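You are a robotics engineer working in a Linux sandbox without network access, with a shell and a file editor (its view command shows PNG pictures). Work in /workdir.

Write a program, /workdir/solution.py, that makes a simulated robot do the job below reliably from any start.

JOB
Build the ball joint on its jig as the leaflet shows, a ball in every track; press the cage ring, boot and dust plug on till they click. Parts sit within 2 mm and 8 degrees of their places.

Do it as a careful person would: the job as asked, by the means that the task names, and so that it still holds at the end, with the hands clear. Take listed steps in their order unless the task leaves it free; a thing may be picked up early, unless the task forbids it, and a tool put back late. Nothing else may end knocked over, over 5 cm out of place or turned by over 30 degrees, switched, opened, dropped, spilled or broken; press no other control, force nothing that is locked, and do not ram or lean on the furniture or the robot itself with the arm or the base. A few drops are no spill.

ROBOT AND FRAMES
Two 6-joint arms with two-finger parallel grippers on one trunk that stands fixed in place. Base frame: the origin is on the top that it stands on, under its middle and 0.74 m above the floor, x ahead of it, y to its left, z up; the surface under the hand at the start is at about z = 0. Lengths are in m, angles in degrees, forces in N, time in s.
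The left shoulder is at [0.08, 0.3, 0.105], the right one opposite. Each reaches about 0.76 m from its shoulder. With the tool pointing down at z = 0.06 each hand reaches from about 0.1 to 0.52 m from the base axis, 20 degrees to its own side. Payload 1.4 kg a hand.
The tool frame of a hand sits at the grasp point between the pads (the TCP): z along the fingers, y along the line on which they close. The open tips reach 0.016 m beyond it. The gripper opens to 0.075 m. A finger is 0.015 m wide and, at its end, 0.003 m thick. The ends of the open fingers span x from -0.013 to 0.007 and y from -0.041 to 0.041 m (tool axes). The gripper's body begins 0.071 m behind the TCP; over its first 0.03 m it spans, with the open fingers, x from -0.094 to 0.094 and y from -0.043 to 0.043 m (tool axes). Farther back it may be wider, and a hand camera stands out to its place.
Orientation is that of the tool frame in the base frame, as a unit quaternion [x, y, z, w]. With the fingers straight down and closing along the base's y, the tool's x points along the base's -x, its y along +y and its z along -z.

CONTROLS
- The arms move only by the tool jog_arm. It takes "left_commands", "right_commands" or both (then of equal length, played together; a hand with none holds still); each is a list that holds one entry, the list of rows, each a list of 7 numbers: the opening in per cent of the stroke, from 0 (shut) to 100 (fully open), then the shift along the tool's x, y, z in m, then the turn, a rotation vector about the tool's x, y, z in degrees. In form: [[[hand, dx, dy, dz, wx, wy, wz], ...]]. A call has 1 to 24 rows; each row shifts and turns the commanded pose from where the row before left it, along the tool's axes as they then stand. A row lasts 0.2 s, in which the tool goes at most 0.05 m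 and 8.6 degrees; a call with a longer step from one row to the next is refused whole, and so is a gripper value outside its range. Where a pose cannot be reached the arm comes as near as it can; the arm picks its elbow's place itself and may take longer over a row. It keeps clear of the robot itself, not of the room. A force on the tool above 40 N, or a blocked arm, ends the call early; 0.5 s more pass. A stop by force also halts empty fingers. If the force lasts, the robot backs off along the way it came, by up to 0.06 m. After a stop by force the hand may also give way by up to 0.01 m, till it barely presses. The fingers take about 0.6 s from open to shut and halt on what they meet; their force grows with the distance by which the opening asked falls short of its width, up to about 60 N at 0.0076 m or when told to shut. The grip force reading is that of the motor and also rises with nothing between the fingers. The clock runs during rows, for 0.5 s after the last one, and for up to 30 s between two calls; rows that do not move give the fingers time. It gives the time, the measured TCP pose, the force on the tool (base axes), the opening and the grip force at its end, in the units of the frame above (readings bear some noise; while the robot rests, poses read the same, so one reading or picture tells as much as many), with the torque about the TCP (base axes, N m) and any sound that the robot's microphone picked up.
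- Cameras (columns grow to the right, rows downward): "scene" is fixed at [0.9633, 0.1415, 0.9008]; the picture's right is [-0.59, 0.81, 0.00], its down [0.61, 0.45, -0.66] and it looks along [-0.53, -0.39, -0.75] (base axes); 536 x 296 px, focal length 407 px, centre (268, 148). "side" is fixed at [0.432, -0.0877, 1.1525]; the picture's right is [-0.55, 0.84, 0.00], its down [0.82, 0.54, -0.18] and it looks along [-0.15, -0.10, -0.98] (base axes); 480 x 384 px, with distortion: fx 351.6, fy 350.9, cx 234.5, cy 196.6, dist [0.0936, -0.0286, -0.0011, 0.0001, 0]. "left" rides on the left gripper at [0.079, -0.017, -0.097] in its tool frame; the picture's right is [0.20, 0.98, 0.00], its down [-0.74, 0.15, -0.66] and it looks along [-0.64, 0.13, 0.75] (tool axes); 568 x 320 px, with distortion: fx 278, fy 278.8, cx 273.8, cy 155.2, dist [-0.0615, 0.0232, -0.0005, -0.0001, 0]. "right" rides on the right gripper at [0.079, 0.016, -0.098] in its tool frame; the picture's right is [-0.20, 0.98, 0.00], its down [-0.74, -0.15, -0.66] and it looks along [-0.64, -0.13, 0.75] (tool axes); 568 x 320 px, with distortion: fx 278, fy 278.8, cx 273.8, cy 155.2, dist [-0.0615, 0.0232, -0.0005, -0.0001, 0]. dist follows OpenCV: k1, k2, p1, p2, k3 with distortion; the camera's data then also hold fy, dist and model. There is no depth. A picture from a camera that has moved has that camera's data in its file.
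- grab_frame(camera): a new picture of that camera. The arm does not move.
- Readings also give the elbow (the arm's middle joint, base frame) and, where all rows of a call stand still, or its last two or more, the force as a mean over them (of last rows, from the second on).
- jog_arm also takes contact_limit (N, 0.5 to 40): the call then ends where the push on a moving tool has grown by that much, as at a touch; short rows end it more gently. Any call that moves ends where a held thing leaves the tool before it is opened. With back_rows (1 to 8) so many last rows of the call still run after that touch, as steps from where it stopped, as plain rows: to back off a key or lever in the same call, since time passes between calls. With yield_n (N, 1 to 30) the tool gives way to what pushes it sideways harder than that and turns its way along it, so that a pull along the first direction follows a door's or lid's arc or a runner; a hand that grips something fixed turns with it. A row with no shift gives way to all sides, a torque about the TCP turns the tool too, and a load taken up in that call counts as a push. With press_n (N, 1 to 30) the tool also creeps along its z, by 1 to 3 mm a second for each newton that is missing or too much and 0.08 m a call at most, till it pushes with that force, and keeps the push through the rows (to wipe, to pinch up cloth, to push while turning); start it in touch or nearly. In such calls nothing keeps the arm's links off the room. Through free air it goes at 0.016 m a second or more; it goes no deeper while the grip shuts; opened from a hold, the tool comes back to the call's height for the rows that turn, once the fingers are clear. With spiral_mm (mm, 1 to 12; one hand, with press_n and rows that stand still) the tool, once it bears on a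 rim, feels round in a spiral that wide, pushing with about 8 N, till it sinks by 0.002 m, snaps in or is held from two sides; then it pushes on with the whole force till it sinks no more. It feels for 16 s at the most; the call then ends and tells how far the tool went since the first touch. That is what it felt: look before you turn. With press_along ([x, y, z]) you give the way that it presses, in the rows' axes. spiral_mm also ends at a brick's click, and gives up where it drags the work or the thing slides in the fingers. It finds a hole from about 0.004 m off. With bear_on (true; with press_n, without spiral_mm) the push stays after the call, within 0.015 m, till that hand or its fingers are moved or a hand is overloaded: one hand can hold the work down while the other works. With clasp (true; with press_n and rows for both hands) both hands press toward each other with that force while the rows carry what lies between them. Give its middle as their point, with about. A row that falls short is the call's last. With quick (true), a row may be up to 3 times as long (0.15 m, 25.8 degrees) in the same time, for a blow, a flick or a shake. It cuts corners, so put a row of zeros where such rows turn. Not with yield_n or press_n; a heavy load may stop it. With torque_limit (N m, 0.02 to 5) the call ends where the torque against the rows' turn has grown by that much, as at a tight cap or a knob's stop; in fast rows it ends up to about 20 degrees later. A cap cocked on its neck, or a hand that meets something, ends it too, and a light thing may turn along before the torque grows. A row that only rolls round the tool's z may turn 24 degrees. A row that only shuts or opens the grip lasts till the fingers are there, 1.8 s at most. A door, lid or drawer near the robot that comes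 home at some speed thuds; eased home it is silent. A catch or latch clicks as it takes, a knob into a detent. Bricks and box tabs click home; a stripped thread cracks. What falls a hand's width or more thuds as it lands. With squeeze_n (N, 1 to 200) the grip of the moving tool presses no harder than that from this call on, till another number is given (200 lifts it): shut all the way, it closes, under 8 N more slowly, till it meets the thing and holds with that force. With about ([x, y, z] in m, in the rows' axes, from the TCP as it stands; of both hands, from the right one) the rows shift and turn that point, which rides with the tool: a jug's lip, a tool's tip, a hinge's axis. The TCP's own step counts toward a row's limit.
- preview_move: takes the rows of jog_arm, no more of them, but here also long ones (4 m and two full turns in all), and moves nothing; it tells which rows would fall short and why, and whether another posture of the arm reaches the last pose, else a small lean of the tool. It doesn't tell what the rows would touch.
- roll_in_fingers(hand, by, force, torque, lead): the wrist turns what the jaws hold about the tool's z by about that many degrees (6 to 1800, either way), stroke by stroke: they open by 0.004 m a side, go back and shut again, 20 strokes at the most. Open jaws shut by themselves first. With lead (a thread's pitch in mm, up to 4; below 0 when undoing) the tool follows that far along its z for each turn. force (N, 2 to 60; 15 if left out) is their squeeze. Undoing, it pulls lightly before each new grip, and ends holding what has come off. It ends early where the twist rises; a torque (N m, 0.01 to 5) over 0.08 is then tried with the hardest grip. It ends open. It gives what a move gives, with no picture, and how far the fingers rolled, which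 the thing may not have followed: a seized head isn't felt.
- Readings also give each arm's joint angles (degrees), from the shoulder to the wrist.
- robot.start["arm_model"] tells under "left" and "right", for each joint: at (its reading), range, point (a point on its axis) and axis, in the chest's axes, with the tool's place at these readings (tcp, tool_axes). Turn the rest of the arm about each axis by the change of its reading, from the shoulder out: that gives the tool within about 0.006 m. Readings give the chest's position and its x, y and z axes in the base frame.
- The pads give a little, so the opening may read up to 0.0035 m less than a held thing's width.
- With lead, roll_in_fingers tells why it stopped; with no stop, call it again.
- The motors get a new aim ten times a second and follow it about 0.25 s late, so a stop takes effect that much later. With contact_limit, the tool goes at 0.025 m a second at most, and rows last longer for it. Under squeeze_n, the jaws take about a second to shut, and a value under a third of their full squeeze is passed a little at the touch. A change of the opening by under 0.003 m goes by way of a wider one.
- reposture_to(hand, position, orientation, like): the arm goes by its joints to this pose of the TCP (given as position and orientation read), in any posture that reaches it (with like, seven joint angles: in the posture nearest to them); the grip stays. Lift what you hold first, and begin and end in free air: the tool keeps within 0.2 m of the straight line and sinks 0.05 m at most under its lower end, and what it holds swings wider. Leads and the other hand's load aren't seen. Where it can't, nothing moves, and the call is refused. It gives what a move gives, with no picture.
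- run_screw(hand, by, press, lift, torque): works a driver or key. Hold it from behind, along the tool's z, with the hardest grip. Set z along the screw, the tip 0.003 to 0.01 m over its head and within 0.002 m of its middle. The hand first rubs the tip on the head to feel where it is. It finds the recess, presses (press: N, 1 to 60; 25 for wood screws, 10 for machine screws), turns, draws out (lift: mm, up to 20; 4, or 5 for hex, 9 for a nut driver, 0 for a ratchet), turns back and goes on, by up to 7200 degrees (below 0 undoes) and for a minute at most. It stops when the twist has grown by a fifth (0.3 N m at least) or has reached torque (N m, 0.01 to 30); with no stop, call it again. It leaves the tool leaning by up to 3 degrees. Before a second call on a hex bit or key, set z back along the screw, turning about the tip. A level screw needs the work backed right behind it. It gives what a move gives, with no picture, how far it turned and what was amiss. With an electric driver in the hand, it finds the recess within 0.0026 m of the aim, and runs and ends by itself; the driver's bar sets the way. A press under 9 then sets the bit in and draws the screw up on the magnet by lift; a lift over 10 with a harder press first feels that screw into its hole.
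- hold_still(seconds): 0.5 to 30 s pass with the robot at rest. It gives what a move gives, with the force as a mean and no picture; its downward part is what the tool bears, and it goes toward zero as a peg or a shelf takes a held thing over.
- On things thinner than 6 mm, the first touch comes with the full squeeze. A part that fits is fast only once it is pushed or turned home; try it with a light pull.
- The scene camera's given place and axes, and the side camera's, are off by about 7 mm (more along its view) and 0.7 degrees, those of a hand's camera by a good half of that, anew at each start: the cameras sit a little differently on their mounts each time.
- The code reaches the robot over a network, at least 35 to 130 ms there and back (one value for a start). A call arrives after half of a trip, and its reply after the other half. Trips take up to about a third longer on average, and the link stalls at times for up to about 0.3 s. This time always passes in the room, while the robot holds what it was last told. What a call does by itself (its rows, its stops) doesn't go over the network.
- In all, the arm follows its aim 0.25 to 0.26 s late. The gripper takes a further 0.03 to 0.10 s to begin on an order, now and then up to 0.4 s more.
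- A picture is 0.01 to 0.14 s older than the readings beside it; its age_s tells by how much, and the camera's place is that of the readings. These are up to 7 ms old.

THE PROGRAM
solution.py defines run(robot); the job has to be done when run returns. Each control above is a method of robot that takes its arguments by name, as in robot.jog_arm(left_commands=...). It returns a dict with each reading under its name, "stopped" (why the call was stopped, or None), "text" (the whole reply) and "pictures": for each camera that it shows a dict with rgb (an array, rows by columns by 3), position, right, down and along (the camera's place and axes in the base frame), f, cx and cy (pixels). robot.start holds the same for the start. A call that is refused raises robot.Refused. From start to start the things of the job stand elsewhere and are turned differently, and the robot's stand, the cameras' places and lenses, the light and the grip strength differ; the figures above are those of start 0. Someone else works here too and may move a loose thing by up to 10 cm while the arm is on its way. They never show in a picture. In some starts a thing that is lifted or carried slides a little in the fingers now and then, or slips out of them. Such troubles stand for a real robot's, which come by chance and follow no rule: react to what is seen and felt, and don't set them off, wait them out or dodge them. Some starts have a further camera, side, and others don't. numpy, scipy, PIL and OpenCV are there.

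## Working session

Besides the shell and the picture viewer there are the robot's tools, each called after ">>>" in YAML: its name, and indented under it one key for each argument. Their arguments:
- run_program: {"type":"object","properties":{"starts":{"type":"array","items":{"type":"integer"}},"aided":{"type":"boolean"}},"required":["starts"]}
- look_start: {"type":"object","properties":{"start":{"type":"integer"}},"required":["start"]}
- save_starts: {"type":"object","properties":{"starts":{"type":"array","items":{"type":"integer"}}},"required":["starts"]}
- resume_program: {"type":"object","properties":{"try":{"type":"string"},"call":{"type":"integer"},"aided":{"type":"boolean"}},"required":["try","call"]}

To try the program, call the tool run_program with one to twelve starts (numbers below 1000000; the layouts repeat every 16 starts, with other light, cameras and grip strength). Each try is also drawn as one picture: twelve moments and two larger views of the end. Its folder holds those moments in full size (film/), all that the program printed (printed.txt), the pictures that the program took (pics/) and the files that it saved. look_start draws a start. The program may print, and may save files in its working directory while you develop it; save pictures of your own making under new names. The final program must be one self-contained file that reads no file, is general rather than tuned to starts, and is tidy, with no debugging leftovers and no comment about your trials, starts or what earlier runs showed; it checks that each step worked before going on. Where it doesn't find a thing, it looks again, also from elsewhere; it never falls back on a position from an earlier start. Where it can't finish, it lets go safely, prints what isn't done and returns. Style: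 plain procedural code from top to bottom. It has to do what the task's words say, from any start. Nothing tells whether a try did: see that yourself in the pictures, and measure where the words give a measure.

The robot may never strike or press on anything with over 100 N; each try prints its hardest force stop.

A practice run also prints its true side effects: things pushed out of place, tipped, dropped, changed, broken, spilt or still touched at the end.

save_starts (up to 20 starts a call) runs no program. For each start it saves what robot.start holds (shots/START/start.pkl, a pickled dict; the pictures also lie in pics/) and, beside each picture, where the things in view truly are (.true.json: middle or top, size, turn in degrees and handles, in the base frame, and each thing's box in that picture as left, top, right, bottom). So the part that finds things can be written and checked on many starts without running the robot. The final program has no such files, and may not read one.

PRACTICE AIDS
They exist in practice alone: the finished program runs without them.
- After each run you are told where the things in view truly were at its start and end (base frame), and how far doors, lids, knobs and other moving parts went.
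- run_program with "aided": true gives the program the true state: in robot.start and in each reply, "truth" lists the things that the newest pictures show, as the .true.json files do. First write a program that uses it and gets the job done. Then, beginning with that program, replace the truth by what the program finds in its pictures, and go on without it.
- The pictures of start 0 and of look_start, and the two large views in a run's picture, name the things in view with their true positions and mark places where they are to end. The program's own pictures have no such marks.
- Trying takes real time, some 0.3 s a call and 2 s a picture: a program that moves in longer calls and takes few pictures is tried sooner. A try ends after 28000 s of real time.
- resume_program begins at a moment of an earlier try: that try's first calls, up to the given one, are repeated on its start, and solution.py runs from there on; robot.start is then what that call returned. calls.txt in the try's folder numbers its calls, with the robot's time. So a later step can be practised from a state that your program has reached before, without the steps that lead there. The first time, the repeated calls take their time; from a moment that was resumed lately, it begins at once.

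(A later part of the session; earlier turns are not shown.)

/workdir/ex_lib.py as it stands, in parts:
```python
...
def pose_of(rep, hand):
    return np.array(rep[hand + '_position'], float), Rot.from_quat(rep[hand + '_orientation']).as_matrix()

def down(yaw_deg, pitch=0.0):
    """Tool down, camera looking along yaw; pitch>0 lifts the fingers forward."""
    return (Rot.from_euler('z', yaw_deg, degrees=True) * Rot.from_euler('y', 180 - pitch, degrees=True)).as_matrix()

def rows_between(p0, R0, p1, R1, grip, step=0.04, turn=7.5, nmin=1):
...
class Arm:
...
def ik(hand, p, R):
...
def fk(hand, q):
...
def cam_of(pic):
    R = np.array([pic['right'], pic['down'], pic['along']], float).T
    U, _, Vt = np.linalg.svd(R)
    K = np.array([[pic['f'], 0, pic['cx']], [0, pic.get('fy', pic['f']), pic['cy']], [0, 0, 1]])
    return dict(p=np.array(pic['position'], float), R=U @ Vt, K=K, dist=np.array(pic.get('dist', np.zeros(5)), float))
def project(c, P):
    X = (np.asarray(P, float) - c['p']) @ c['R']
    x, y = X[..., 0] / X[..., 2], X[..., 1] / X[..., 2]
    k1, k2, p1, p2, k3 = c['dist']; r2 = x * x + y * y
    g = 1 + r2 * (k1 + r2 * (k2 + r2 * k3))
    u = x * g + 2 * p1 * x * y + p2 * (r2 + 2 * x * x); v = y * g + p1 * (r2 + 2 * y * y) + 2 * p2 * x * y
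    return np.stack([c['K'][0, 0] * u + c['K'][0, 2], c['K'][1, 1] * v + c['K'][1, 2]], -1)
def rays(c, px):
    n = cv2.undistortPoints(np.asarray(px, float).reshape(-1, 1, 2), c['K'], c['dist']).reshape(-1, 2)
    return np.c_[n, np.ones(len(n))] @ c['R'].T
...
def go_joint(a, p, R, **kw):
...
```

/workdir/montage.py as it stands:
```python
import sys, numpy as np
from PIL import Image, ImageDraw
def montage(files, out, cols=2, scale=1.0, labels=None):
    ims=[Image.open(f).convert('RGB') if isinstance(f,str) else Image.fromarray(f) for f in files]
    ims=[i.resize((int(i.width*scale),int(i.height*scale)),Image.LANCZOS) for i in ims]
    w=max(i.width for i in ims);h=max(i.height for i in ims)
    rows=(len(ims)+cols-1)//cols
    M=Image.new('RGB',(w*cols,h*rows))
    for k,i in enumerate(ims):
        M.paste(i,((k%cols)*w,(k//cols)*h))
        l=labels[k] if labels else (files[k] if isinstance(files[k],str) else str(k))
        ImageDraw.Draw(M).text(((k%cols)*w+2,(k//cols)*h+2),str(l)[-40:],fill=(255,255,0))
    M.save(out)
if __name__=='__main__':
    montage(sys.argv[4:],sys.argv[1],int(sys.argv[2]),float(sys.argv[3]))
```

View /workdir/tmp/m1.png

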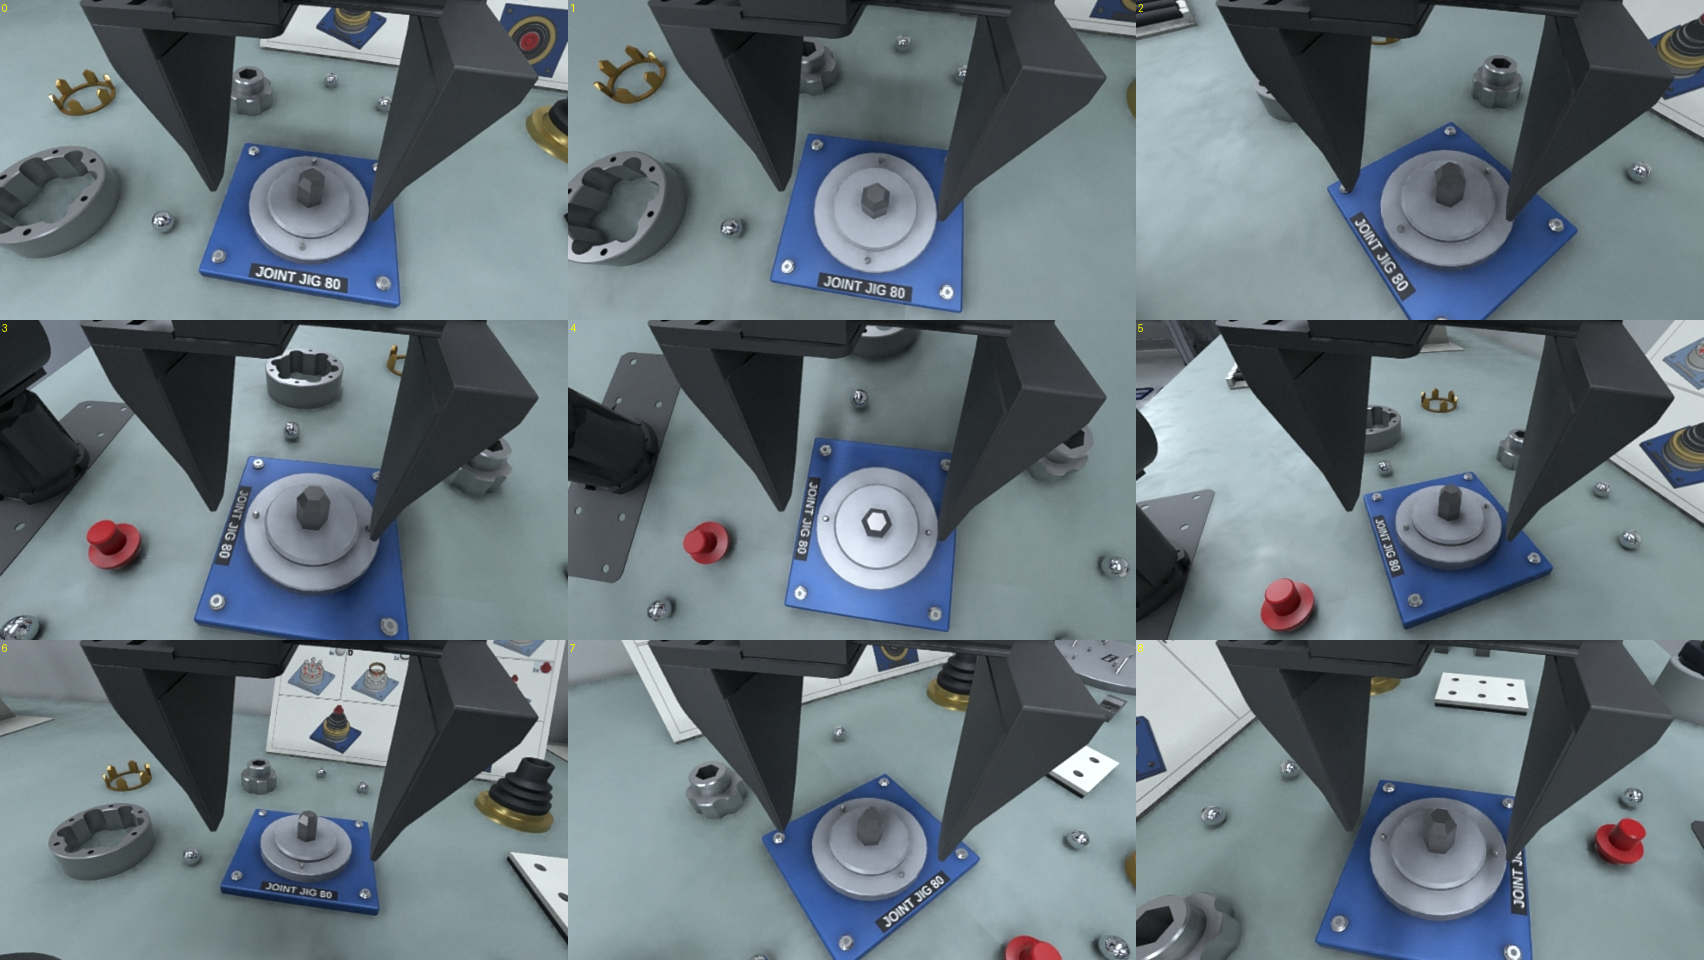

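View /workdir/tmp/m2.png

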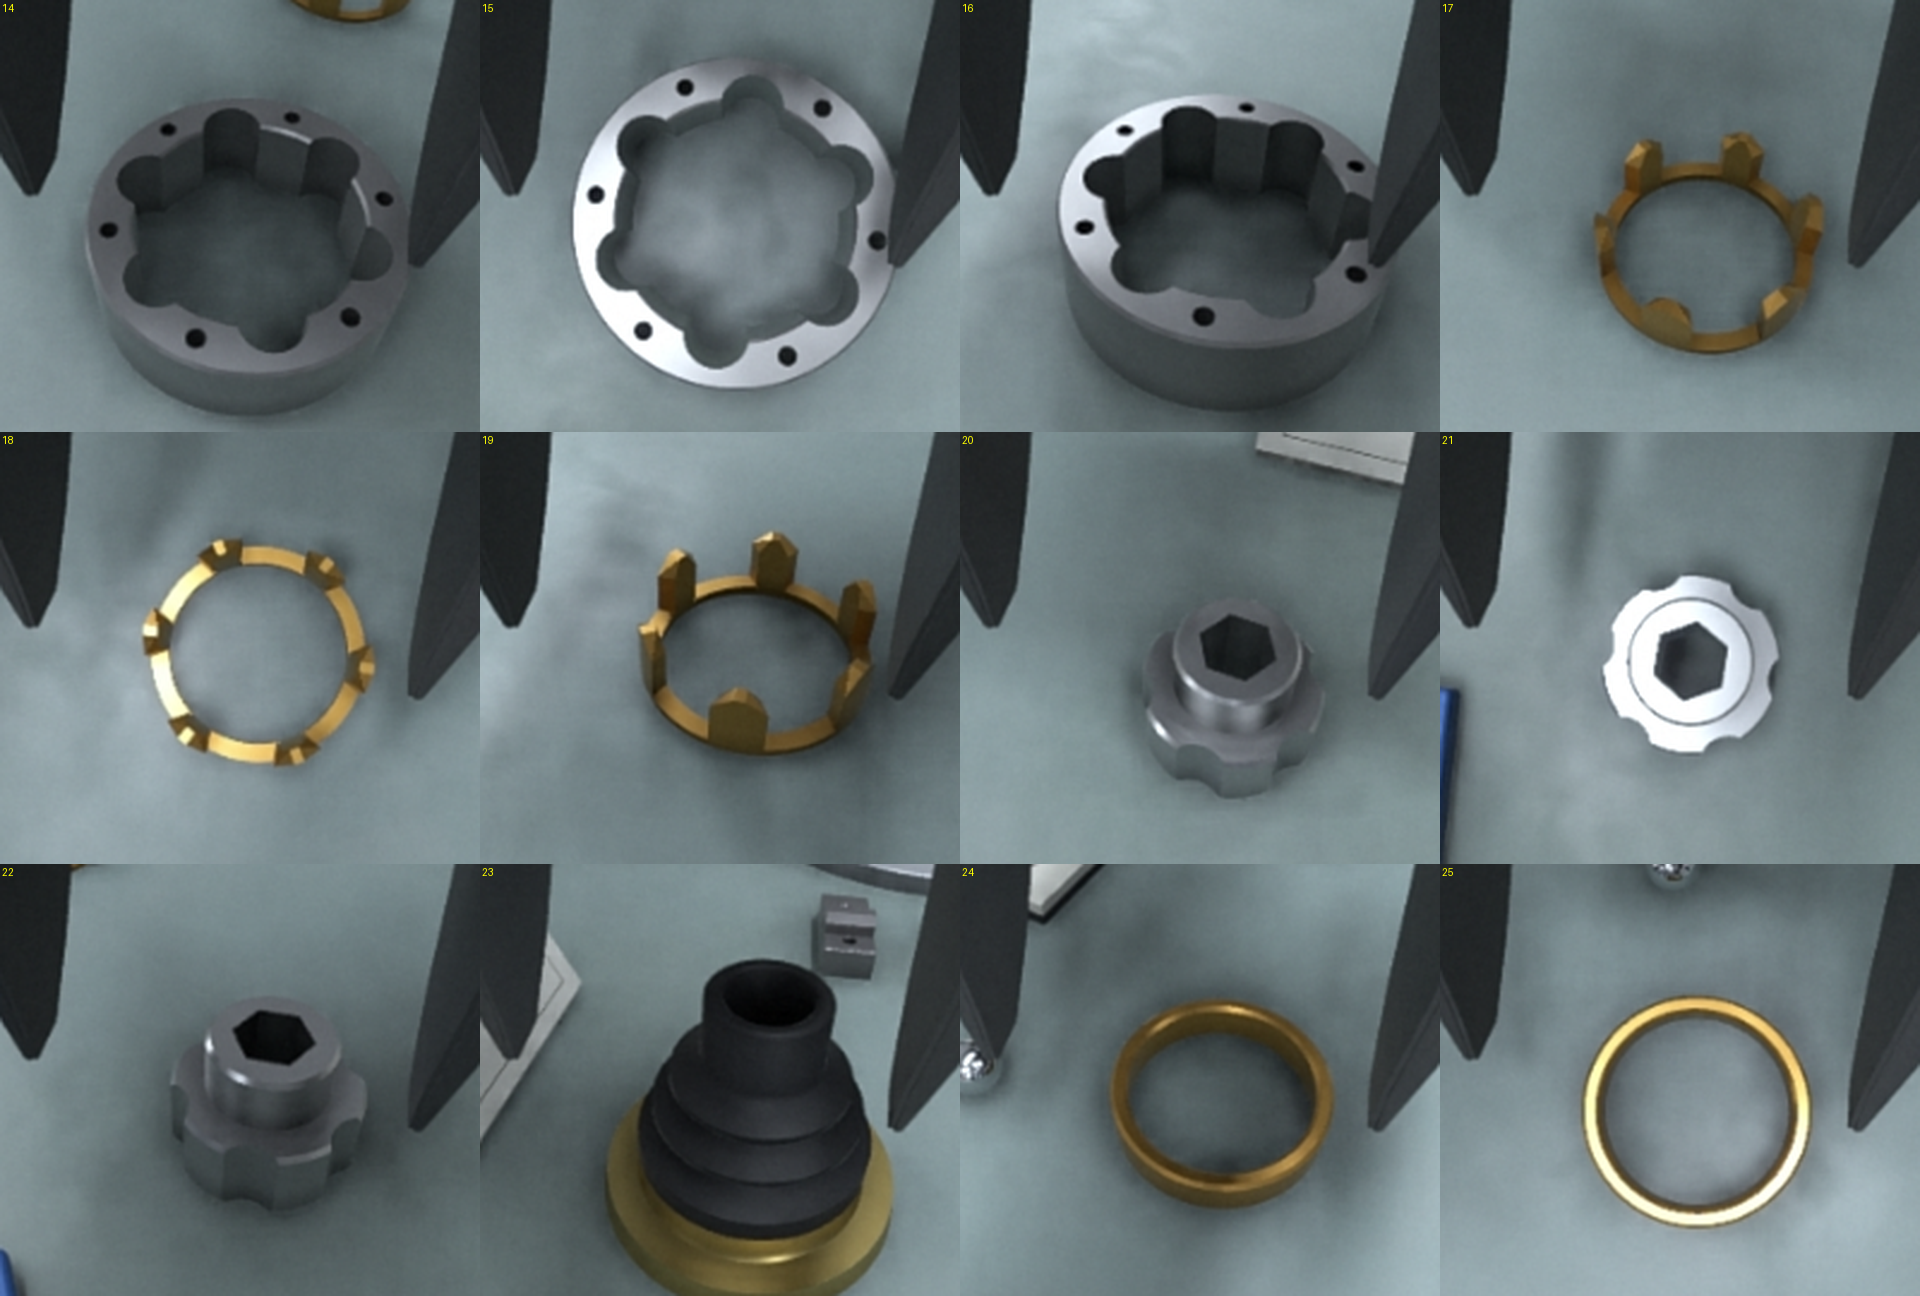

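```bash
cd /workdir; cat > ex_vis.py <<'E'
from ex_lib import *
def circle(r, z, cx=0., cy=0., n=None, a0=0., a1=2*np.pi):
    n = n or max(8, int(r * (a1 - a0) / 0.002))
    a = a0 + (np.arange(n) + .5) * (a1 - a0) / n
    return np.c_[cx + r * np.cos(a), cy + r * np.sin(a), np.full(n, z), -np.sin(a), np.cos(a), np.zeros(n)]
def line(a, b, n=None):
    a, b = np.array(a, float), np.array(b, float); L = np.linalg.norm(b - a)
    n = n or max(2, int(L / 0.002))
    t = (np.arange(n) + .5) / n
    return np.c_[a + t[:, None] * (b - a), np.tile((b - a) / L, (n, 1))]
def poly(pts, n=None):
    return np.vstack([line(pts[i], pts[(i + 1) % len(pts)], n) for i in range(len(pts))])
def hexagon(r, z, a0=0.):
    return [(r * np.cos(a0 + k * np.pi / 3), r * np.sin(a0 + k * np.pi / 3), z) for k in range(6)]
def flanks(r, z0, z1, eye, n=None, cx=0., cy=0., r1=None):
    d = np.hypot(eye[0]-cx, eye[1]-cy); r1 = r if r1 is None else r1
    a = np.arctan2(eye[1]-cy, eye[0]-cx); b = np.arccos(np.clip((r + (r1-r)/(z1-z0)*(eye[2]-z0)) / d, -1, 1))
    return np.vstack([line((cx+r*np.cos(a+s*b), cy+r*np.sin(a+s*b), z0), (cx+r1*np.cos(a+s*b), cy+r1*np.sin(a+s*b), z1), n) for s in (-1, 1)])
def visible(E, eye, inside):
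    d = eye - E[:, :3]; d /= np.linalg.norm(d, axis=1)[:, None]
    s = np.r_[np.arange(0.0015, 0.012, 0.001), np.arange(0.012, 0.09, 0.002)]
    X = E[:, None, :3] + s[None, :, None] * d[:, None]
    return ~inside(X[..., 0], X[..., 1], X[..., 2]).any(1)
def prep(rgb):
    return np.sqrt(cv2.GaussianBlur(rgb.astype('float32'), (0, 0), 0.6) + 8) * 16
def normals(c, P, T):
    u = project(c, P); t = project(c, P + 1e-4 * T) - u
    t /= np.linalg.norm(t, axis=1)[:, None] + 1e-12
    return u, np.c_[-t[:, 1], t[:, 0]]
def measure(img, u, n, reach):
    s = np.arange(-reach - 1, reach + 1.01, 0.5); t = np.c_[n[:, 1], -n[:, 0]]
    acc = 0
    for k in (-1, 0, 1):
        X = (u[:, None] + s[None, :, None] * n[:, None] + k * t[:, None]).astype('float32')
        acc = acc + cv2.remap(img, X[..., 0], X[..., 1], cv2.INTER_CUBIC, borderMode=cv2.BORDER_REPLICATE) / 3
    g = np.linalg.norm(acc[:, 2:] - acc[:, :-2], axis=2); s = s[1:-1]
    pk = (g[:, 1:-1] >= g[:, :-2]) & (g[:, 1:-1] > g[:, 2:])
    sc = np.where(pk, np.sqrt(g[:, 1:-1]) * np.exp(-0.5 * (s[1:-1] / (0.7 * reach)) ** 2), 0)
    i = sc.argmax(1) + 1; r = np.arange(len(u))
    a, b, c_ = g[r, i - 1], g[r, i], g[r, i + 1]
    off = s[i] + 0.25 * (a - c_) / np.minimum(a - 2 * b + c_, -1e-6)
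    st = np.where(sc.max(1) > 0, b, 0)
    return np.where(st>0,off,0), st
def moved(c, x, about=np.zeros(3)):
    D = Rot.from_rotvec(x[3:6]).as_matrix()
    return dict(c, p=about + D @ (c['p'] - about) + x[:3], R=D @ c['R'])
def in_frame(c, R, t):
    return dict(c, p=R.T @ (c['p'] - t), R=R.T @ c['R'])
def field(img):
    gx = cv2.Sobel(img, -1, 1, 0) / 8; gy = cv2.Sobel(img, -1, 0, 1) / 8
    a, b, e = (gx * gx - gy * gy).sum(2), 2 * (gx * gy).sum(2), (gx * gx + gy * gy).sum(2)
    return cv2.GaussianBlur(np.dstack([a, b]) / (e + 16)[..., None], (0, 0), 1.0)
def shift_search(F, u, n, reach):
    H, W = F.shape[:2]; pad = reach
    Fp = cv2.copyMakeBorder(F, pad, pad, pad, pad, cv2.BORDER_CONSTANT)
    ui = np.round(u).astype(int); acc = np.zeros((2 * reach + 1, 2 * reach + 1), 'float32')
    for (x, y), (a, b) in zip(ui, n):
        if 0 <= x < W and 0 <= y < H:
            acc += Fp[y:y + 2 * reach + 1, x:x + 2 * reach + 1] @ np.array([a * a - b * b, 2 * a * b], 'float32')
    return acc / len(u)
def overlay(rgb, us, box=None, k=4, flip=True):
    u = np.vstack(us)
    if box is None:
        lo = np.maximum(u.min(0) - 10, 0).astype(int); hi = np.minimum(u.max(0) + 10, rgb.shape[1::-1]).astype(int)
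    else: lo, hi = np.array(box[:2]), np.array(box[2:])
    im = cv2.resize(rgb[lo[1]:hi[1], lo[0]:hi[0]], None, fx=k, fy=k, interpolation=cv2.INTER_CUBIC)
    im = (255*(im/255.)**0.75).astype('uint8')
    for uu, col in zip(us, [(255, 0, 0), (0, 255, 0), (255, 255, 0), (255, 0, 255)]):
        for q in (uu - lo + .5) * k - .5: cv2.circle(im, (int(round(q[0]*8)), int(round(q[1]*8))), 8, col, -1, cv2.LINE_AA, 3)
    return im[::-1, ::-1].copy() if flip else im
E
cat > fit_jig.py <<'E'
from ex_vis import *
from montage import montage
from scipy.optimize import least_squares
np.set_printoptions(suppress=True,precision=2,linewidth=200)
D0=dict(x0=-64,x1=54,y=54,rd=41,zd=18,rs=28,zs=22,rh=9.2,zh=43,rt=6,zt=50,lx0=-59,lx1=-46,ly=30,sx0=-52,sx1=43,sy=43,rsc=4,zsc=12,px=35,pr=1.8,pz=21)
def jig(d,eye):
    d={k:v/1000 for k,v in d.items()}; g=type('o',(),d); zp=0.010
    rect=lambda x0,x1,y,z:[(x0,-y,z),(x1,-y,z),(x1,y,z),(x0,y,z)]
    E=[poly(rect(g.x0,g.x1,g.y,zp),30),poly(rect(g.x0,g.x1,g.y,0),30),circle(g.rd,g.zd,n=90),circle(g.rd,zp,n=90),circle(g.rs,g.zs,n=60),circle(g.rs,g.zd,n=60),
       poly(hexagon(g.rt,g.zt),3),poly(hexagon(g.rh,g.zs),4),poly(rect(g.lx0,g.lx1,g.ly,zp),10)]
    E+=[line(a,b,8) for a,b in zip(hexagon(g.rh,g.zs),hexagon(g.rh,g.zh))]+[line(a,b,3) for a,b in zip(hexagon(g.rt,g.zt),hexagon(g.rh,g.zh))]
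    E+=[circle(g.rsc,g.zsc,x,y,n=10) for x in (g.sx0,g.sx1) for y in (-g.sy,g.sy)]+[circle(g.pr,g.pz,x,0,n=8) for x in (-g.px,g.px)]
    def inside(x,y,z,e=0.0002):
        r=np.hypot(x,y); a=(np.arctan2(y,x))%(np.pi/3)-np.pi/6; h=r*np.cos(a)/np.cos(np.pi/6)
        return ((x>g.x0+e)&(x<g.x1-e)&(abs(y)<g.y-e)&(z<zp-e))|((r<g.rd-e)&(z<g.zd-e))|((r<g.rs-e)&(z<g.zs-e))|((h<np.interp(z,[g.zh,g.zt],[g.rh,g.rt])-e)&(z<g.zt-e))
    return np.vstack(E),inside
def bundle(model,D,pics,cams,masks,fixed=(),reaches=(6,4,3,2,2,1.5,1.5),prior=None,free_from=1):
    keys=[k for k in D if k not in fixed]; imgs=[prep(p) for p in pics]; D=dict(D)
    for it,reach in enumerate(reaches):
        J=[];r=[];W=[];show=[]
        for i,(c,img,mask) in enumerate(zip(cams,imgs,masks)):
            E,inside=model(D,c['p']); u,n=normals(c,E[:,:3],E[:,3:]); ui=np.round(u).astype(int)
            ok=visible(E,c['p'],inside)&(ui[:,0]>2)&(ui[:,0]<565)&(ui[:,1]>2)&(ui[:,1]<317)
            ok[ok]=~mask[ui[ok,1],ui[ok,0]]
            off,st=measure(img,u[ok],n[ok],reach)
            Ji=np.zeros((ok.sum(),len(keys)+6*len(cams)))
            if it>=free_from:
              for k,key in enumerate(keys):
                E2,_=model(dict(D,**{key:D[key]+0.01}),c['p']); Ji[:,k]=((project(c,E2[ok,:3])-u[ok])*n[ok]).sum(1)/0.01
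            for k in range(6):
                x=np.zeros(6);x[k]=1e-5; Ji[:,len(keys)+6*i+k]=((project(moved(c,x),E[ok,:3])-u[ok])*n[ok]).sum(1)/1e-5*(1e-3 if k<3 else np.pi/180)
            J.append(Ji);r.append(off);W.append(st**2/(st**2+36)); show.append((u[ok],off,st))
        J=np.vstack(J);r=np.hstack(r);W=np.hstack(W);x=np.zeros(J.shape[1])
        for _ in range(6):
            w=W/(1+((r-J@x)/(reach/4))**2)
            x=np.linalg.solve(J.T@(w[:,None]*J)+0.3*np.eye(len(x)),J.T@(w*r))
        for k,key in enumerate(keys): D[key]+=x[k]
        cams=[moved(c,x[len(keys)+6*i:][:6]*np.r_[[1e-3]*3,[np.pi/180]*3]) for i,c in enumerate(cams)]
        print(it,'med abs',np.median(np.abs(r-J@x)[W>.5]).round(3))
    print({k:round(float(v),2) for k,v in D.items()})
    return D,cams,show
def finger_mask(pics):
    m=(np.max([p.max(2) for p in pics],0)<112).astype('uint8')
    m=cv2.morphologyEx(m,cv2.MORPH_OPEN,np.ones((3,3)))
    return cv2.dilate(m,np.ones((7,7)))>0
def coarse(model,D,pic,c,mask,yaws=(0,),reach=40):
    F=field(prep(pic));F[mask]=0;best=None
    for yaw in yaws:
        c2=moved(c,np.r_[0,0,0,0,0,-np.radians(yaw)])
        E,inside=model(D,c2['p']);E=E[visible(E,c2['p'],inside)];u,n=normals(c2,E[:,:3],E[:,3:])
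        S=shift_search(F,u,n,reach);y,x=np.unravel_index(S.argmax(),S.shape)
        if best is None or S.max()>best[0]:
            u0=project(c2,np.array([[0,0,0.02]]));d0=rays(c2,u0)[0];d1=rays(c2,u0+[x-reach,y-reach])[0]
            A=Rot.align_vectors([d0],[d1])[0].as_matrix()
            best=(S.max(),dict(c2,R=A@c2['R']),yaw)
    return best
if __name__=='__main__':
    L=pickle.load(open('runs/005_start7/log.pkl','rb'))
    mask=finger_mask([l['pic']['rgb'] for l in L])
    L=[l for l in L if l['name']=='jig']; pics=[l['pic']['rgb'] for l in L]
    cams=[coarse(jig,D0,l['pic']['rgb'],in_frame(cam_of(l['pic']),np.eye(3),np.array([0.28,0.272,0])),mask,range(-6,7,3))[1] for l in L]
    D,cams,show=bundle(jig,D0,pics,cams,[mask]*len(L),fixed=('rd',),reaches=(8,8,6,6,4,4,3,3,2,2,1.5,1.5))
    pickle.dump((D,cams),open('tmp/jigfit.pkl','wb'))
    montage([overlay(p,[s[0]],k=3) for p,s in zip(pics,show)][:6],'tmp/m1.png',3)
E
python3 fit_jig.py
```

```text
0 med abs 0.796
1 med abs 0.713
2 med abs 0.589
3 med abs 0.518
4 med abs 0.4
5 med abs 0.359
6 med abs 0.312
7 med abs 0.303
8 med abs 0.274
9 med abs 0.261
10 med abs 0.236
11 med abs 0.229
{'x0': -55.58, 'x1': 54.8, 'y': 61.24, 'rd': 41.0, 'zd': 19.2, 'rs': 27.46, 'zs': 20.84, 'rh': 9.2, 'zh': 42.66, 'rt': 5.56, 'zt': 48.66, 'lx0': -55.57, 'lx1': -46.71, 'ly': 29.94, 'sx0': -50.55, 'sx1': 49.75, 'sy': 43.83, 'rsc': 5.3, 'zsc': 10.17, 'px': 35.34, 'pr': 1.18, 'pz': 21.12}
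```

View /workdir/tmp/m1.png

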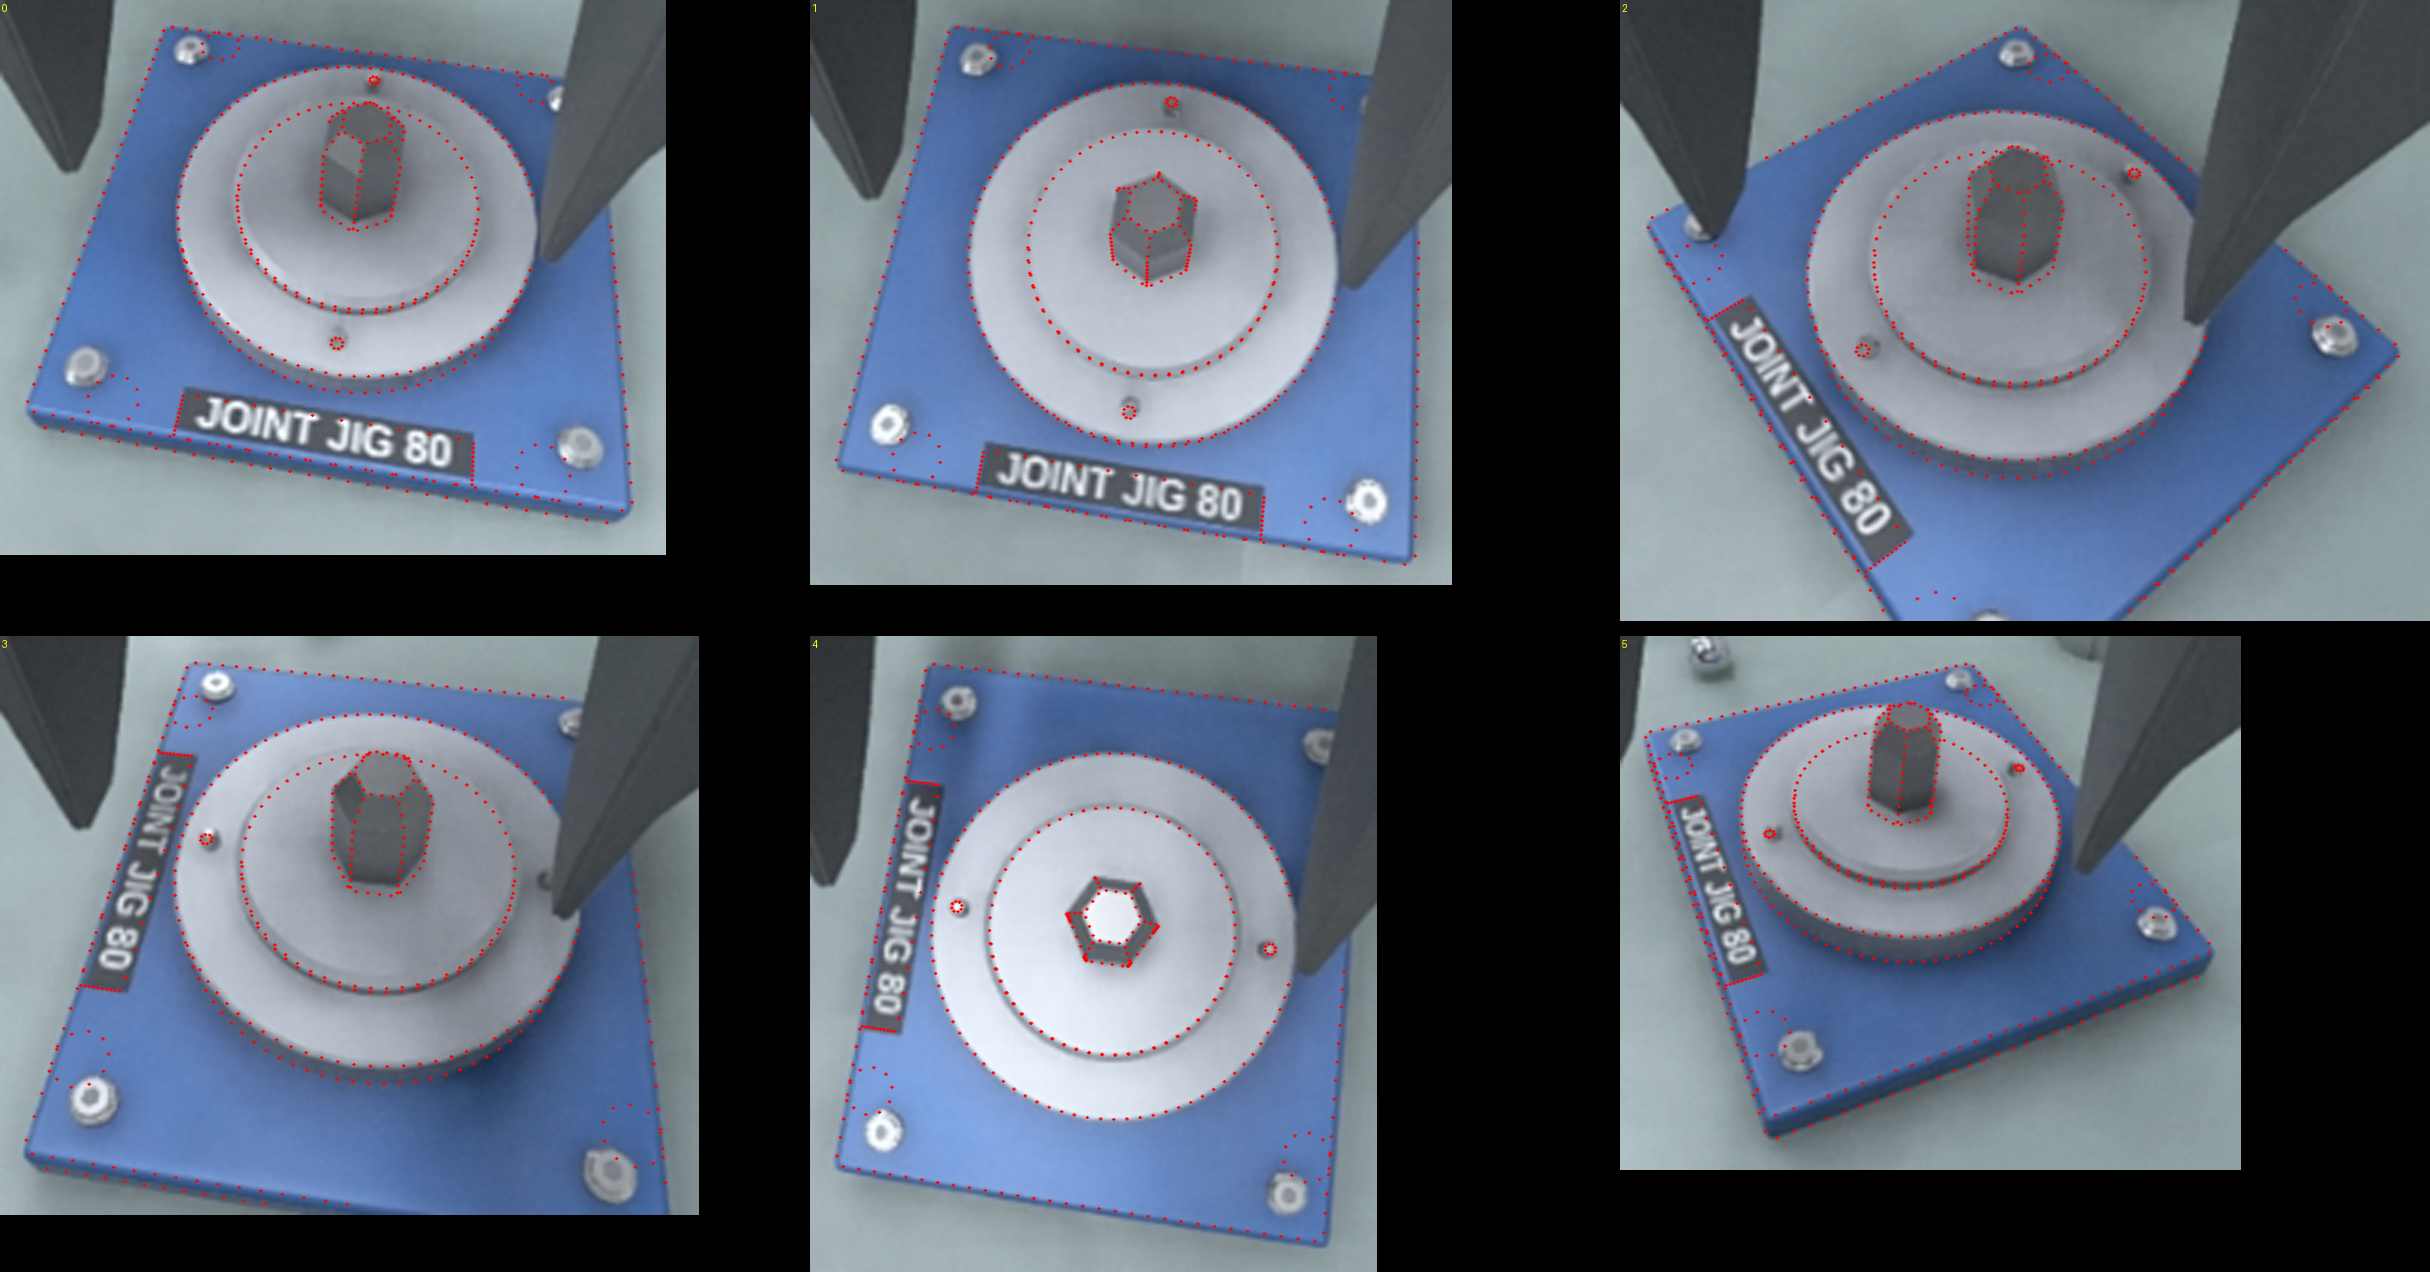

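```bash
cd /workdir; cat > fit_jig2.py <<'E'
from fit_jig import *
D1=dict(x=56,y=62,rd=41.6,zd=19,rs=28.3,zs=21.5,rs2=26.5,zs2=23.5,rh=9.2,zh=43,rt=5.6,zt=49,lx0=-54.5,lx1=-45,ly=30,sx=47,sy=53,rsc=4,zsc=11,px=34.5,pr=1.8,pz=21)
def jig2(d,eye):
    d={k:v/1000 for k,v in d.items()}; g=type('o',(),d); zp=0.010
    rect=lambda x0,x1,y,z:[(x0,-y,z),(x1,-y,z),(x1,y,z),(x0,y,z)]
    E=[poly(rect(-g.x,g.x,g.y,zp-.0005),30),poly(rect(-g.x,g.x,g.y,0),30),circle(g.rd,g.zd,n=90),circle(g.rd,zp,n=90),circle(g.rs,g.zs,n=60),circle(g.rs,g.zd,n=60),circle(g.rs2,g.zs2,n=60),
       poly(hexagon(g.rt,g.zt),3),poly(hexagon(g.rh,g.zs2),4),poly(rect(g.lx0,g.lx1,g.ly,zp),10)]
    E+=[line(a,b,8) for a,b in zip(hexagon(g.rh,g.zs2),hexagon(g.rh,g.zh))]+[line(a,b,3) for a,b in zip(hexagon(g.rt,g.zt),hexagon(g.rh,g.zh))]
    E+=[circle(g.rsc,g.zsc,x,y,n=10) for x in (-g.sx,g.sx) for y in (-g.sy,g.sy)]+[circle(g.pr,g.pz,x,0,n=8) for x in (-g.px,g.px)]
    def inside(x,y,z,e=0.0002):
        r=np.hypot(x,y); a=(np.arctan2(y,x))%(np.pi/3)-np.pi/6; h=r*np.cos(a)/np.cos(np.pi/6)
        return ((abs(x)<g.x-e)&(abs(y)<g.y-e)&(z<zp-.0005-e))|((r<g.rd-e)&(z<g.zd-e))|((r<np.interp(z,[g.zs,g.zs2],[g.rs,g.rs2])-e)&(z<g.zs2-e))|((h<np.interp(z,[g.zh,g.zt],[g.rh,g.rt])-e)&(z<g.zt-e))
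    return np.vstack(E),inside
if __name__=='__main__':
    L=pickle.load(open('runs/005_start7/log.pkl','rb'))
    mask=finger_mask([l['pic']['rgb'] for l in L])
    L=[l for l in L if l['name']=='jig']; pics=[l['pic']['rgb'] for l in L]
    _,cams=pickle.load(open('tmp/jigfit.pkl','rb'))
    D,cams,show=bundle(jig2,D1,pics,cams,[mask]*len(L),fixed=('y',),reaches=(4,4,3,3,3,2,2,2,1.5,1.5,1.5))
    pickle.dump((D,cams),open('tmp/jigfit2.pkl','wb'))
    montage([overlay(p,[s[0]],k=2.5) for p,s in zip(pics,show)][2:6:3],'tmp/m1.png',2)
    for l,c in zip(L,cams):
        c0=cam_of(l['pic']); p,R=pose_of(l['rep'],'left')
        dR=c['R']@c0['R'].T; tcp=c['p']+dR@(p-c0['p'])
        print(ik('left',p,R).round(0),'cam',(c['p']+[0.28,0.272,0]-c0['p'])*1000,'tcp',(tcp+[0.28,0.272,0]-p)*1000,'rot',Rot.from_matrix(dR).as_rotvec(degrees=True), 'mount',(R.T@(c0['p']-p)*1000).round(1))
E
python3 fit_jig2.py | tail -16
```

```text
10 med abs 0.177
{'x': 55.83, 'y': 62.0, 'rd': 41.29, 'zd': 19.42, 'rs': 28.53, 'zs': 22.95, 'rs2': 26.76, 'zs2': 25.07, 'rh': 9.28, 'zh': 43.07, 'rt': 5.59, 'zt': 49.11, 'lx0': -54.3, 'lx1': -45.44, 'ly': 30.16, 'sx': 45.44, 'sy': 51.53, 'rsc': 4.37, 'zsc': 11.8, 'px': 34.47, 'pr': 2.12, 'pz': 20.31}
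[  5.  -5. 120.  67.  90.   5.] cam [-1.33  7.9   1.35] tcp [-0.64  2.03  1.13] rot [-1.23 -0.04 -2.76] mount [ 79.  -16.6 -97.4]
[  4.  14. 103.  80.  89.   4.] cam [0.01 7.51 0.34] tcp [1.35 1.42 0.14] rot [-1.99 -0.36 -2.46] mount [ 79.1 -16.8 -97.5]
[  0.  -5. 124.  62.  89.  45.] cam [-6.49  5.78  1.78] tcp [-2.77  1.82  0.92] rot [-0.91 -0.21 -2.97] mount [ 79.6 -16.6 -97.8]
[ -1. -11. 128.  62.  90.  89.] cam [-9.56  1.09  2.31] tcp [-5.03  0.44  1.21] rot [-0.78 -0.13 -3.15] mount [ 79.3 -16.1 -97.7]
[-24.  -2. 125.  68.  65.  64.] cam [-8.28  1.35  2.47] tcp [-2.11  0.81  1.77] rot [-0.48 -2.37 -2.42] mount [ 78.8 -15.7 -97.6]
[ 19. -15. 124.  69. 101.  79.] cam [-7.73  4.81  1.91] tcp [-4.48  2.59  0.87] rot [-0.33  0.79 -2.74] mount [ 79.5 -16.1 -98. ]
[ 12. -37. 132.  69.  94.  12.] cam [-3.22  6.98  2.15] tcp [-2.89  1.32  1.46] rot [ 0.19  0.41 -3.26] mount [ 79.  -16.8 -97.4]
[  9.  -8. 120.  68.  90. -36.] cam [ 2.72  5.33 -0.59] tcp [ 0.03 -0.56  0.36] rot [-1.36  0.12 -3.12] mount [ 78.4 -16.8 -97.7]
[ 14.  -7. 125.  62.  90. -75.] cam [ 4.63  1.2  -1.39] tcp [-0.34 -1.56  0.1 ] rot [-1.2   0.66 -2.78] mount [ 77.9 -16.9 -97.6]
[ 34.   7. 117.  72. 112. -53.] cam [ 5.89  2.23 -1.99] tcp [ 0.3  -0.84 -1.96] rot [-1.21  2.18 -1.97] mount [ 78.1 -16.4 -97.8]
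[   4.   -6.  124.   66.   79. -106.] cam [ 4.03 -3.05 -1.03] tcp [-0.82 -3.78  1.16] rot [-1.32 -0.06 -2.94] mount [ 77.9 -16.7 -97.4]
[  7.  -9. 119.  71.  89. -63.] cam [ 4.64  2.98 -1.66] tcp [ 0.64 -1.53  0.08] rot [-1.52  0.24 -2.87] mount [ 78.3 -16.8 -97.2]
[  6.  -4. 107.  84.  89.   6.] cam [-1.17  6.93  0.65] tcp [0.12 0.75 0.7 ] rot [-1.51 -0.34 -2.89] mount [ 78.8 -16.7 -98.1]
[  5.  -1. 121.  60.  90.   5.] cam [-1.22  7.39  1.52] tcp [-0.58  1.09  1.18] rot [-1.24  0.04 -3.03] mount [ 78.7 -17.1 -97.6]
```

View /workdir/tmp/m1.png

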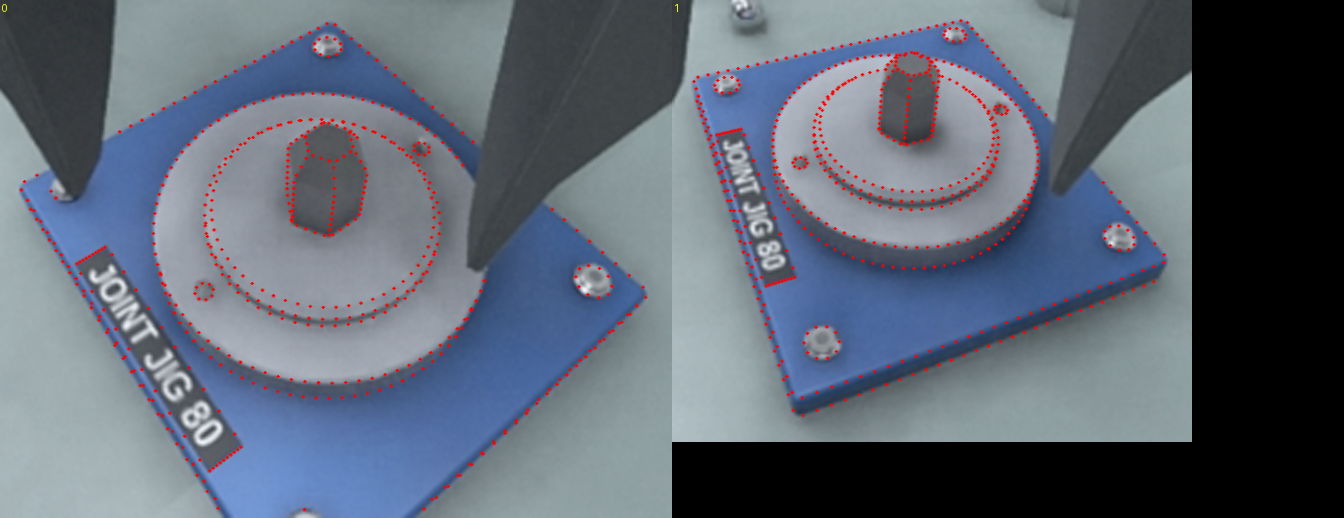

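```bash
cd /workdir; cat > fit_arm.py <<'E'
from fit_jig2 import *
L=pickle.load(open('runs/005_start7/log.pkl','rb')); L=[l for l in L if l['name']=='jig']
D,cams=pickle.load(open('tmp/jigfit2.pkl','rb'))
Rm=Rot.from_matrix([pose_of(l['rep'],'left')[1].T@cam_of(l['pic'])['R'] for l in L]); print((Rm*Rm.mean().inv()).as_rotvec(degrees=True).std(0), Rm.mean().as_rotvec(degrees=True)); Rm=Rm.mean().as_matrix()
pm=np.array([0.0788,-0.0165,-0.0976])
for l in L[:5]:
    p,R=pose_of(l['rep'],'left'); c=cam_of(l['pic']); q=np.delete(l['rep']['left_joint angles'],2)
    print((c['p']-p-R@pm)*1000, (fk('left',q)[0]-p)*1000, ik('left',p,R)-q, ik('left',p,R)-ik('left',*l['cmd']))
Q=[ik('left',pose_of(l['rep'],'left')[0],cam_of(l['pic'])['R']@Rm.T) for l in L]
E=[q-ik('left',*l['cmd']) for q,l in zip(Q,L)]
def res(x,extra):
    out=[]
    for q,e,c in zip(Q,E,cams):
        p,R=fk('left',q+x[:6]+(x[16:22]*np.sign(e) if extra else 0))
        pc=p+R@(pm+x[6:9]/1000); Rc=R@Rm@Rot.from_rotvec(x[9:12],degrees=True).as_matrix()
        tr=c['p']*(1+x[15]/100)+[0.28+x[12]/1000,0.272+x[13]/1000,x[14]/1000]
        dR=Rc@c['R'].T
        at=pc+dR@(np.array([0.28+x[12]/1000,0.272+x[13]/1000,0.02+x[14]/1000])-tr)-np.array([0.28+x[12]/1000,0.272+x[13]/1000,0.02+x[14]/1000])
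        out.append(np.r_[at*1000/0.3,Rot.from_matrix(dR).as_rotvec(degrees=True)/0.15])
    pr=np.r_[[3]*6,[3]*3,[.3]*3,20,20,2,1,[.5]*6]
    return np.r_[np.ravel(out),x/pr]
for extra in (0,1):
    r=least_squares(res,np.zeros(22),args=(extra,)); x=r.x
    print('off',x[:6],'mount',x[6:9],x[9:12],'jig',x[12:16],'play',x[16:])
    o=r.fun[:-22].reshape(-1,6)*np.r_[[.3]*3,[.15]*3]; print(o.std(0))
    if not extra: print(o)
E
python3 fit_arm.py
```

```text
[0.02 0.08 0.03] [-34.38 -27.96  74.72]
[-0.24 -0.15 -0.2 ] [ 0.35 -0.2   0.2 ] [ 0.01  0.02  0.05  0.03  0.07 -0.01] [-0.57  0.42 -0.61  1.18 -0.43 -0.69]
[-0.34 -0.25  0.02] [-0.47  0.02  0.19] [ 0.04  0.12 -0.1  -0.    0.06  0.  ] [ 0.09 -0.63  0.58 -0.79  0.37  0.15]
[-0.46 -0.63  0.17] [-0.03 -0.35  0.28] [-0.15  0.07  0.02 -0.03 -0.06 -0.04] [-0.01  0.54 -0.3   0.51 -0.56 -0.6 ]
[-0.43 -0.47  0.11] [-0.28 -0.12  0.02] [-0.05 -0.09  0.08 -0.15 -0.03 -0.  ] [-0.04  0.55 -0.34 -0.36 -0.33 -0.68]
[-0.78 -0.02  0.  ] [-0.1   0.16  0.18] [ 0.05  0.05 -0.   -0.03  0.    0.05] [ 0.29 -0.6   0.73 -0.97  0.57  0.46]
off [-0.42 -0.51  0.21  0.5  -1.05 -3.36] mount [-2.3   0.66 -1.15] [-0.34 -0.16 -0.11] jig [-0.37  0.28  3.81 -1.01] play [0. 0. 0. 0. 0. 0.]
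[0.76 0.51 0.41 0.13 0.2  0.15]
[[ 0.32 -0.74  0.03  0.01 -0.1  -0.17]
 [-0.87 -0.01  1.06 -0.11  0.25 -0.01]
 [ 0.38  0.35 -0.08 -0.01  0.01  0.03]
 [ 0.43  0.39 -0.28  0.1   0.12  0.19]
 [-0.99  0.31 -0.24 -0.12  0.46  0.11]
 [ 0.5  -0.77 -0.17 -0.01 -0.01 -0.22]
 [ 1.1  -0.3  -0.58 -0.31 -0.35  0.11]
 [ 0.25  0.31 -0.06 -0.03  0.06  0.18]
 [ 0.64 -0.68 -0.21 -0.15 -0.11 -0.17]
 [-1.14 -0.66  0.63  0.1   0.17 -0.29]
 [ 0.79  0.44 -0.12 -0.3  -0.07  0.11]
 [-0.47  0.12  0.33  0.07  0.01 -0.07]
 [-1.31  0.4   0.08 -0.08  0.27  0.12]
 [ 0.37  0.84 -0.31  0.07 -0.19  0.08]]
off [-0.64 -0.25 -0.5   0.92 -1.07 -3.53] mount [-2.22  0.73  0.47] [-0.32 -0.14 -0.09] jig [ 1.4   0.74  3.45 -0.62] play [ 0.18  0.05 -0.01  0.13  0.07  0.03]
[0.51 0.26 0.26 0.07 0.11 0.07]
```

```bash
cd /workdir
cat > solution.py <<'E'
import sys; sys.path.insert(0,'/workdir')
from ex_lib import *
np.set_printoptions(suppress=True,precision=2,linewidth=200)
def jq(a,qs,hold=0,**kw):
    rows=[];pp,RR=a.p,a.R
    for q in qs:
        pn,Rn=fk(a.hand,q); rows+=rows_between(pp,RR,pn,Rn,a.grip,0.045,8.3); pp,RR=pn,Rn
    rows+=[[float(a.grip),0,0,0,0,0,0]]*hold
    a.rep=a.robot.jog_arm(**{a.hand+'_commands':[rows]},**kw); a.p,a.R=pp,RR
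    return ik(a.hand,*pose_of(a.rep,a.hand))
def show(a,tag,qt):
    p,R=pose_of(a.rep,a.hand); q=ik(a.hand,p,R)
    print(tag,'q-qt',q-qt,'q-cmd',q-ik(a.hand,a.p,a.R),'mm',(p-fk(a.hand,qt)[0])*1000,'F',a.rep[a.hand+'_ft_force'])
def run(robot):
    log=[]
    for hand,p in (('right',[0.22,-0.42,0.07]),('left',[0.3,0.27,0.09])):
        a = Arm(robot, hand)
        go_joint(a,p,down(0))
        for g in (100,70,40,20,0):
            a.grip=g; r=go_joint(a,a.p,a.R); r=go_joint(a,a.p,a.R)
            log.append(dict(hand=hand,rep=r,pic=robot.grab_frame(camera=hand)['pictures'][hand]))
        a.grip=100
    pickle.dump(log,open('log.pkl','wb'))
    q0=ik('left',a.p,a.R)
    show(a,'arr',q0); a.rep=robot.hold_still(seconds=2); show(a,'hold',q0)
    print('sweeps')
    for k in list(range(1,9))+list(range(7,-9,-1)):
        jq(a,[q0+0.25*k]); show(a,f'k{k}',q0)
    for p,yaw in (([0.3,0.2,0.08],30),([0.42,0.35,0.07],-30),([0.2,0.05,0.07],-60)):
        go_joint(a,p,down(yaw)); qt=ik('left',a.p,a.R); qc=qt.copy(); show(a,'arrive',qt)
        for i in range(4):
            qc=qc+qt-ik('left',*pose_of(a.rep,'left')); jq(a,[qc]); show(a,' corr',qt)
        for amp,n in ((1.3,12),(1.6,22)):
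            jq(a,[qt+3,qt]); show(a,' from+',qt)
            jq(a,[qt+amp*(1-i/n)*(-1)**(i+1)*np.array([1,1,-1,1,1,1]) for i in range(n+1)]); show(a,' dither',qt)
E
```

```text
(no output)
```

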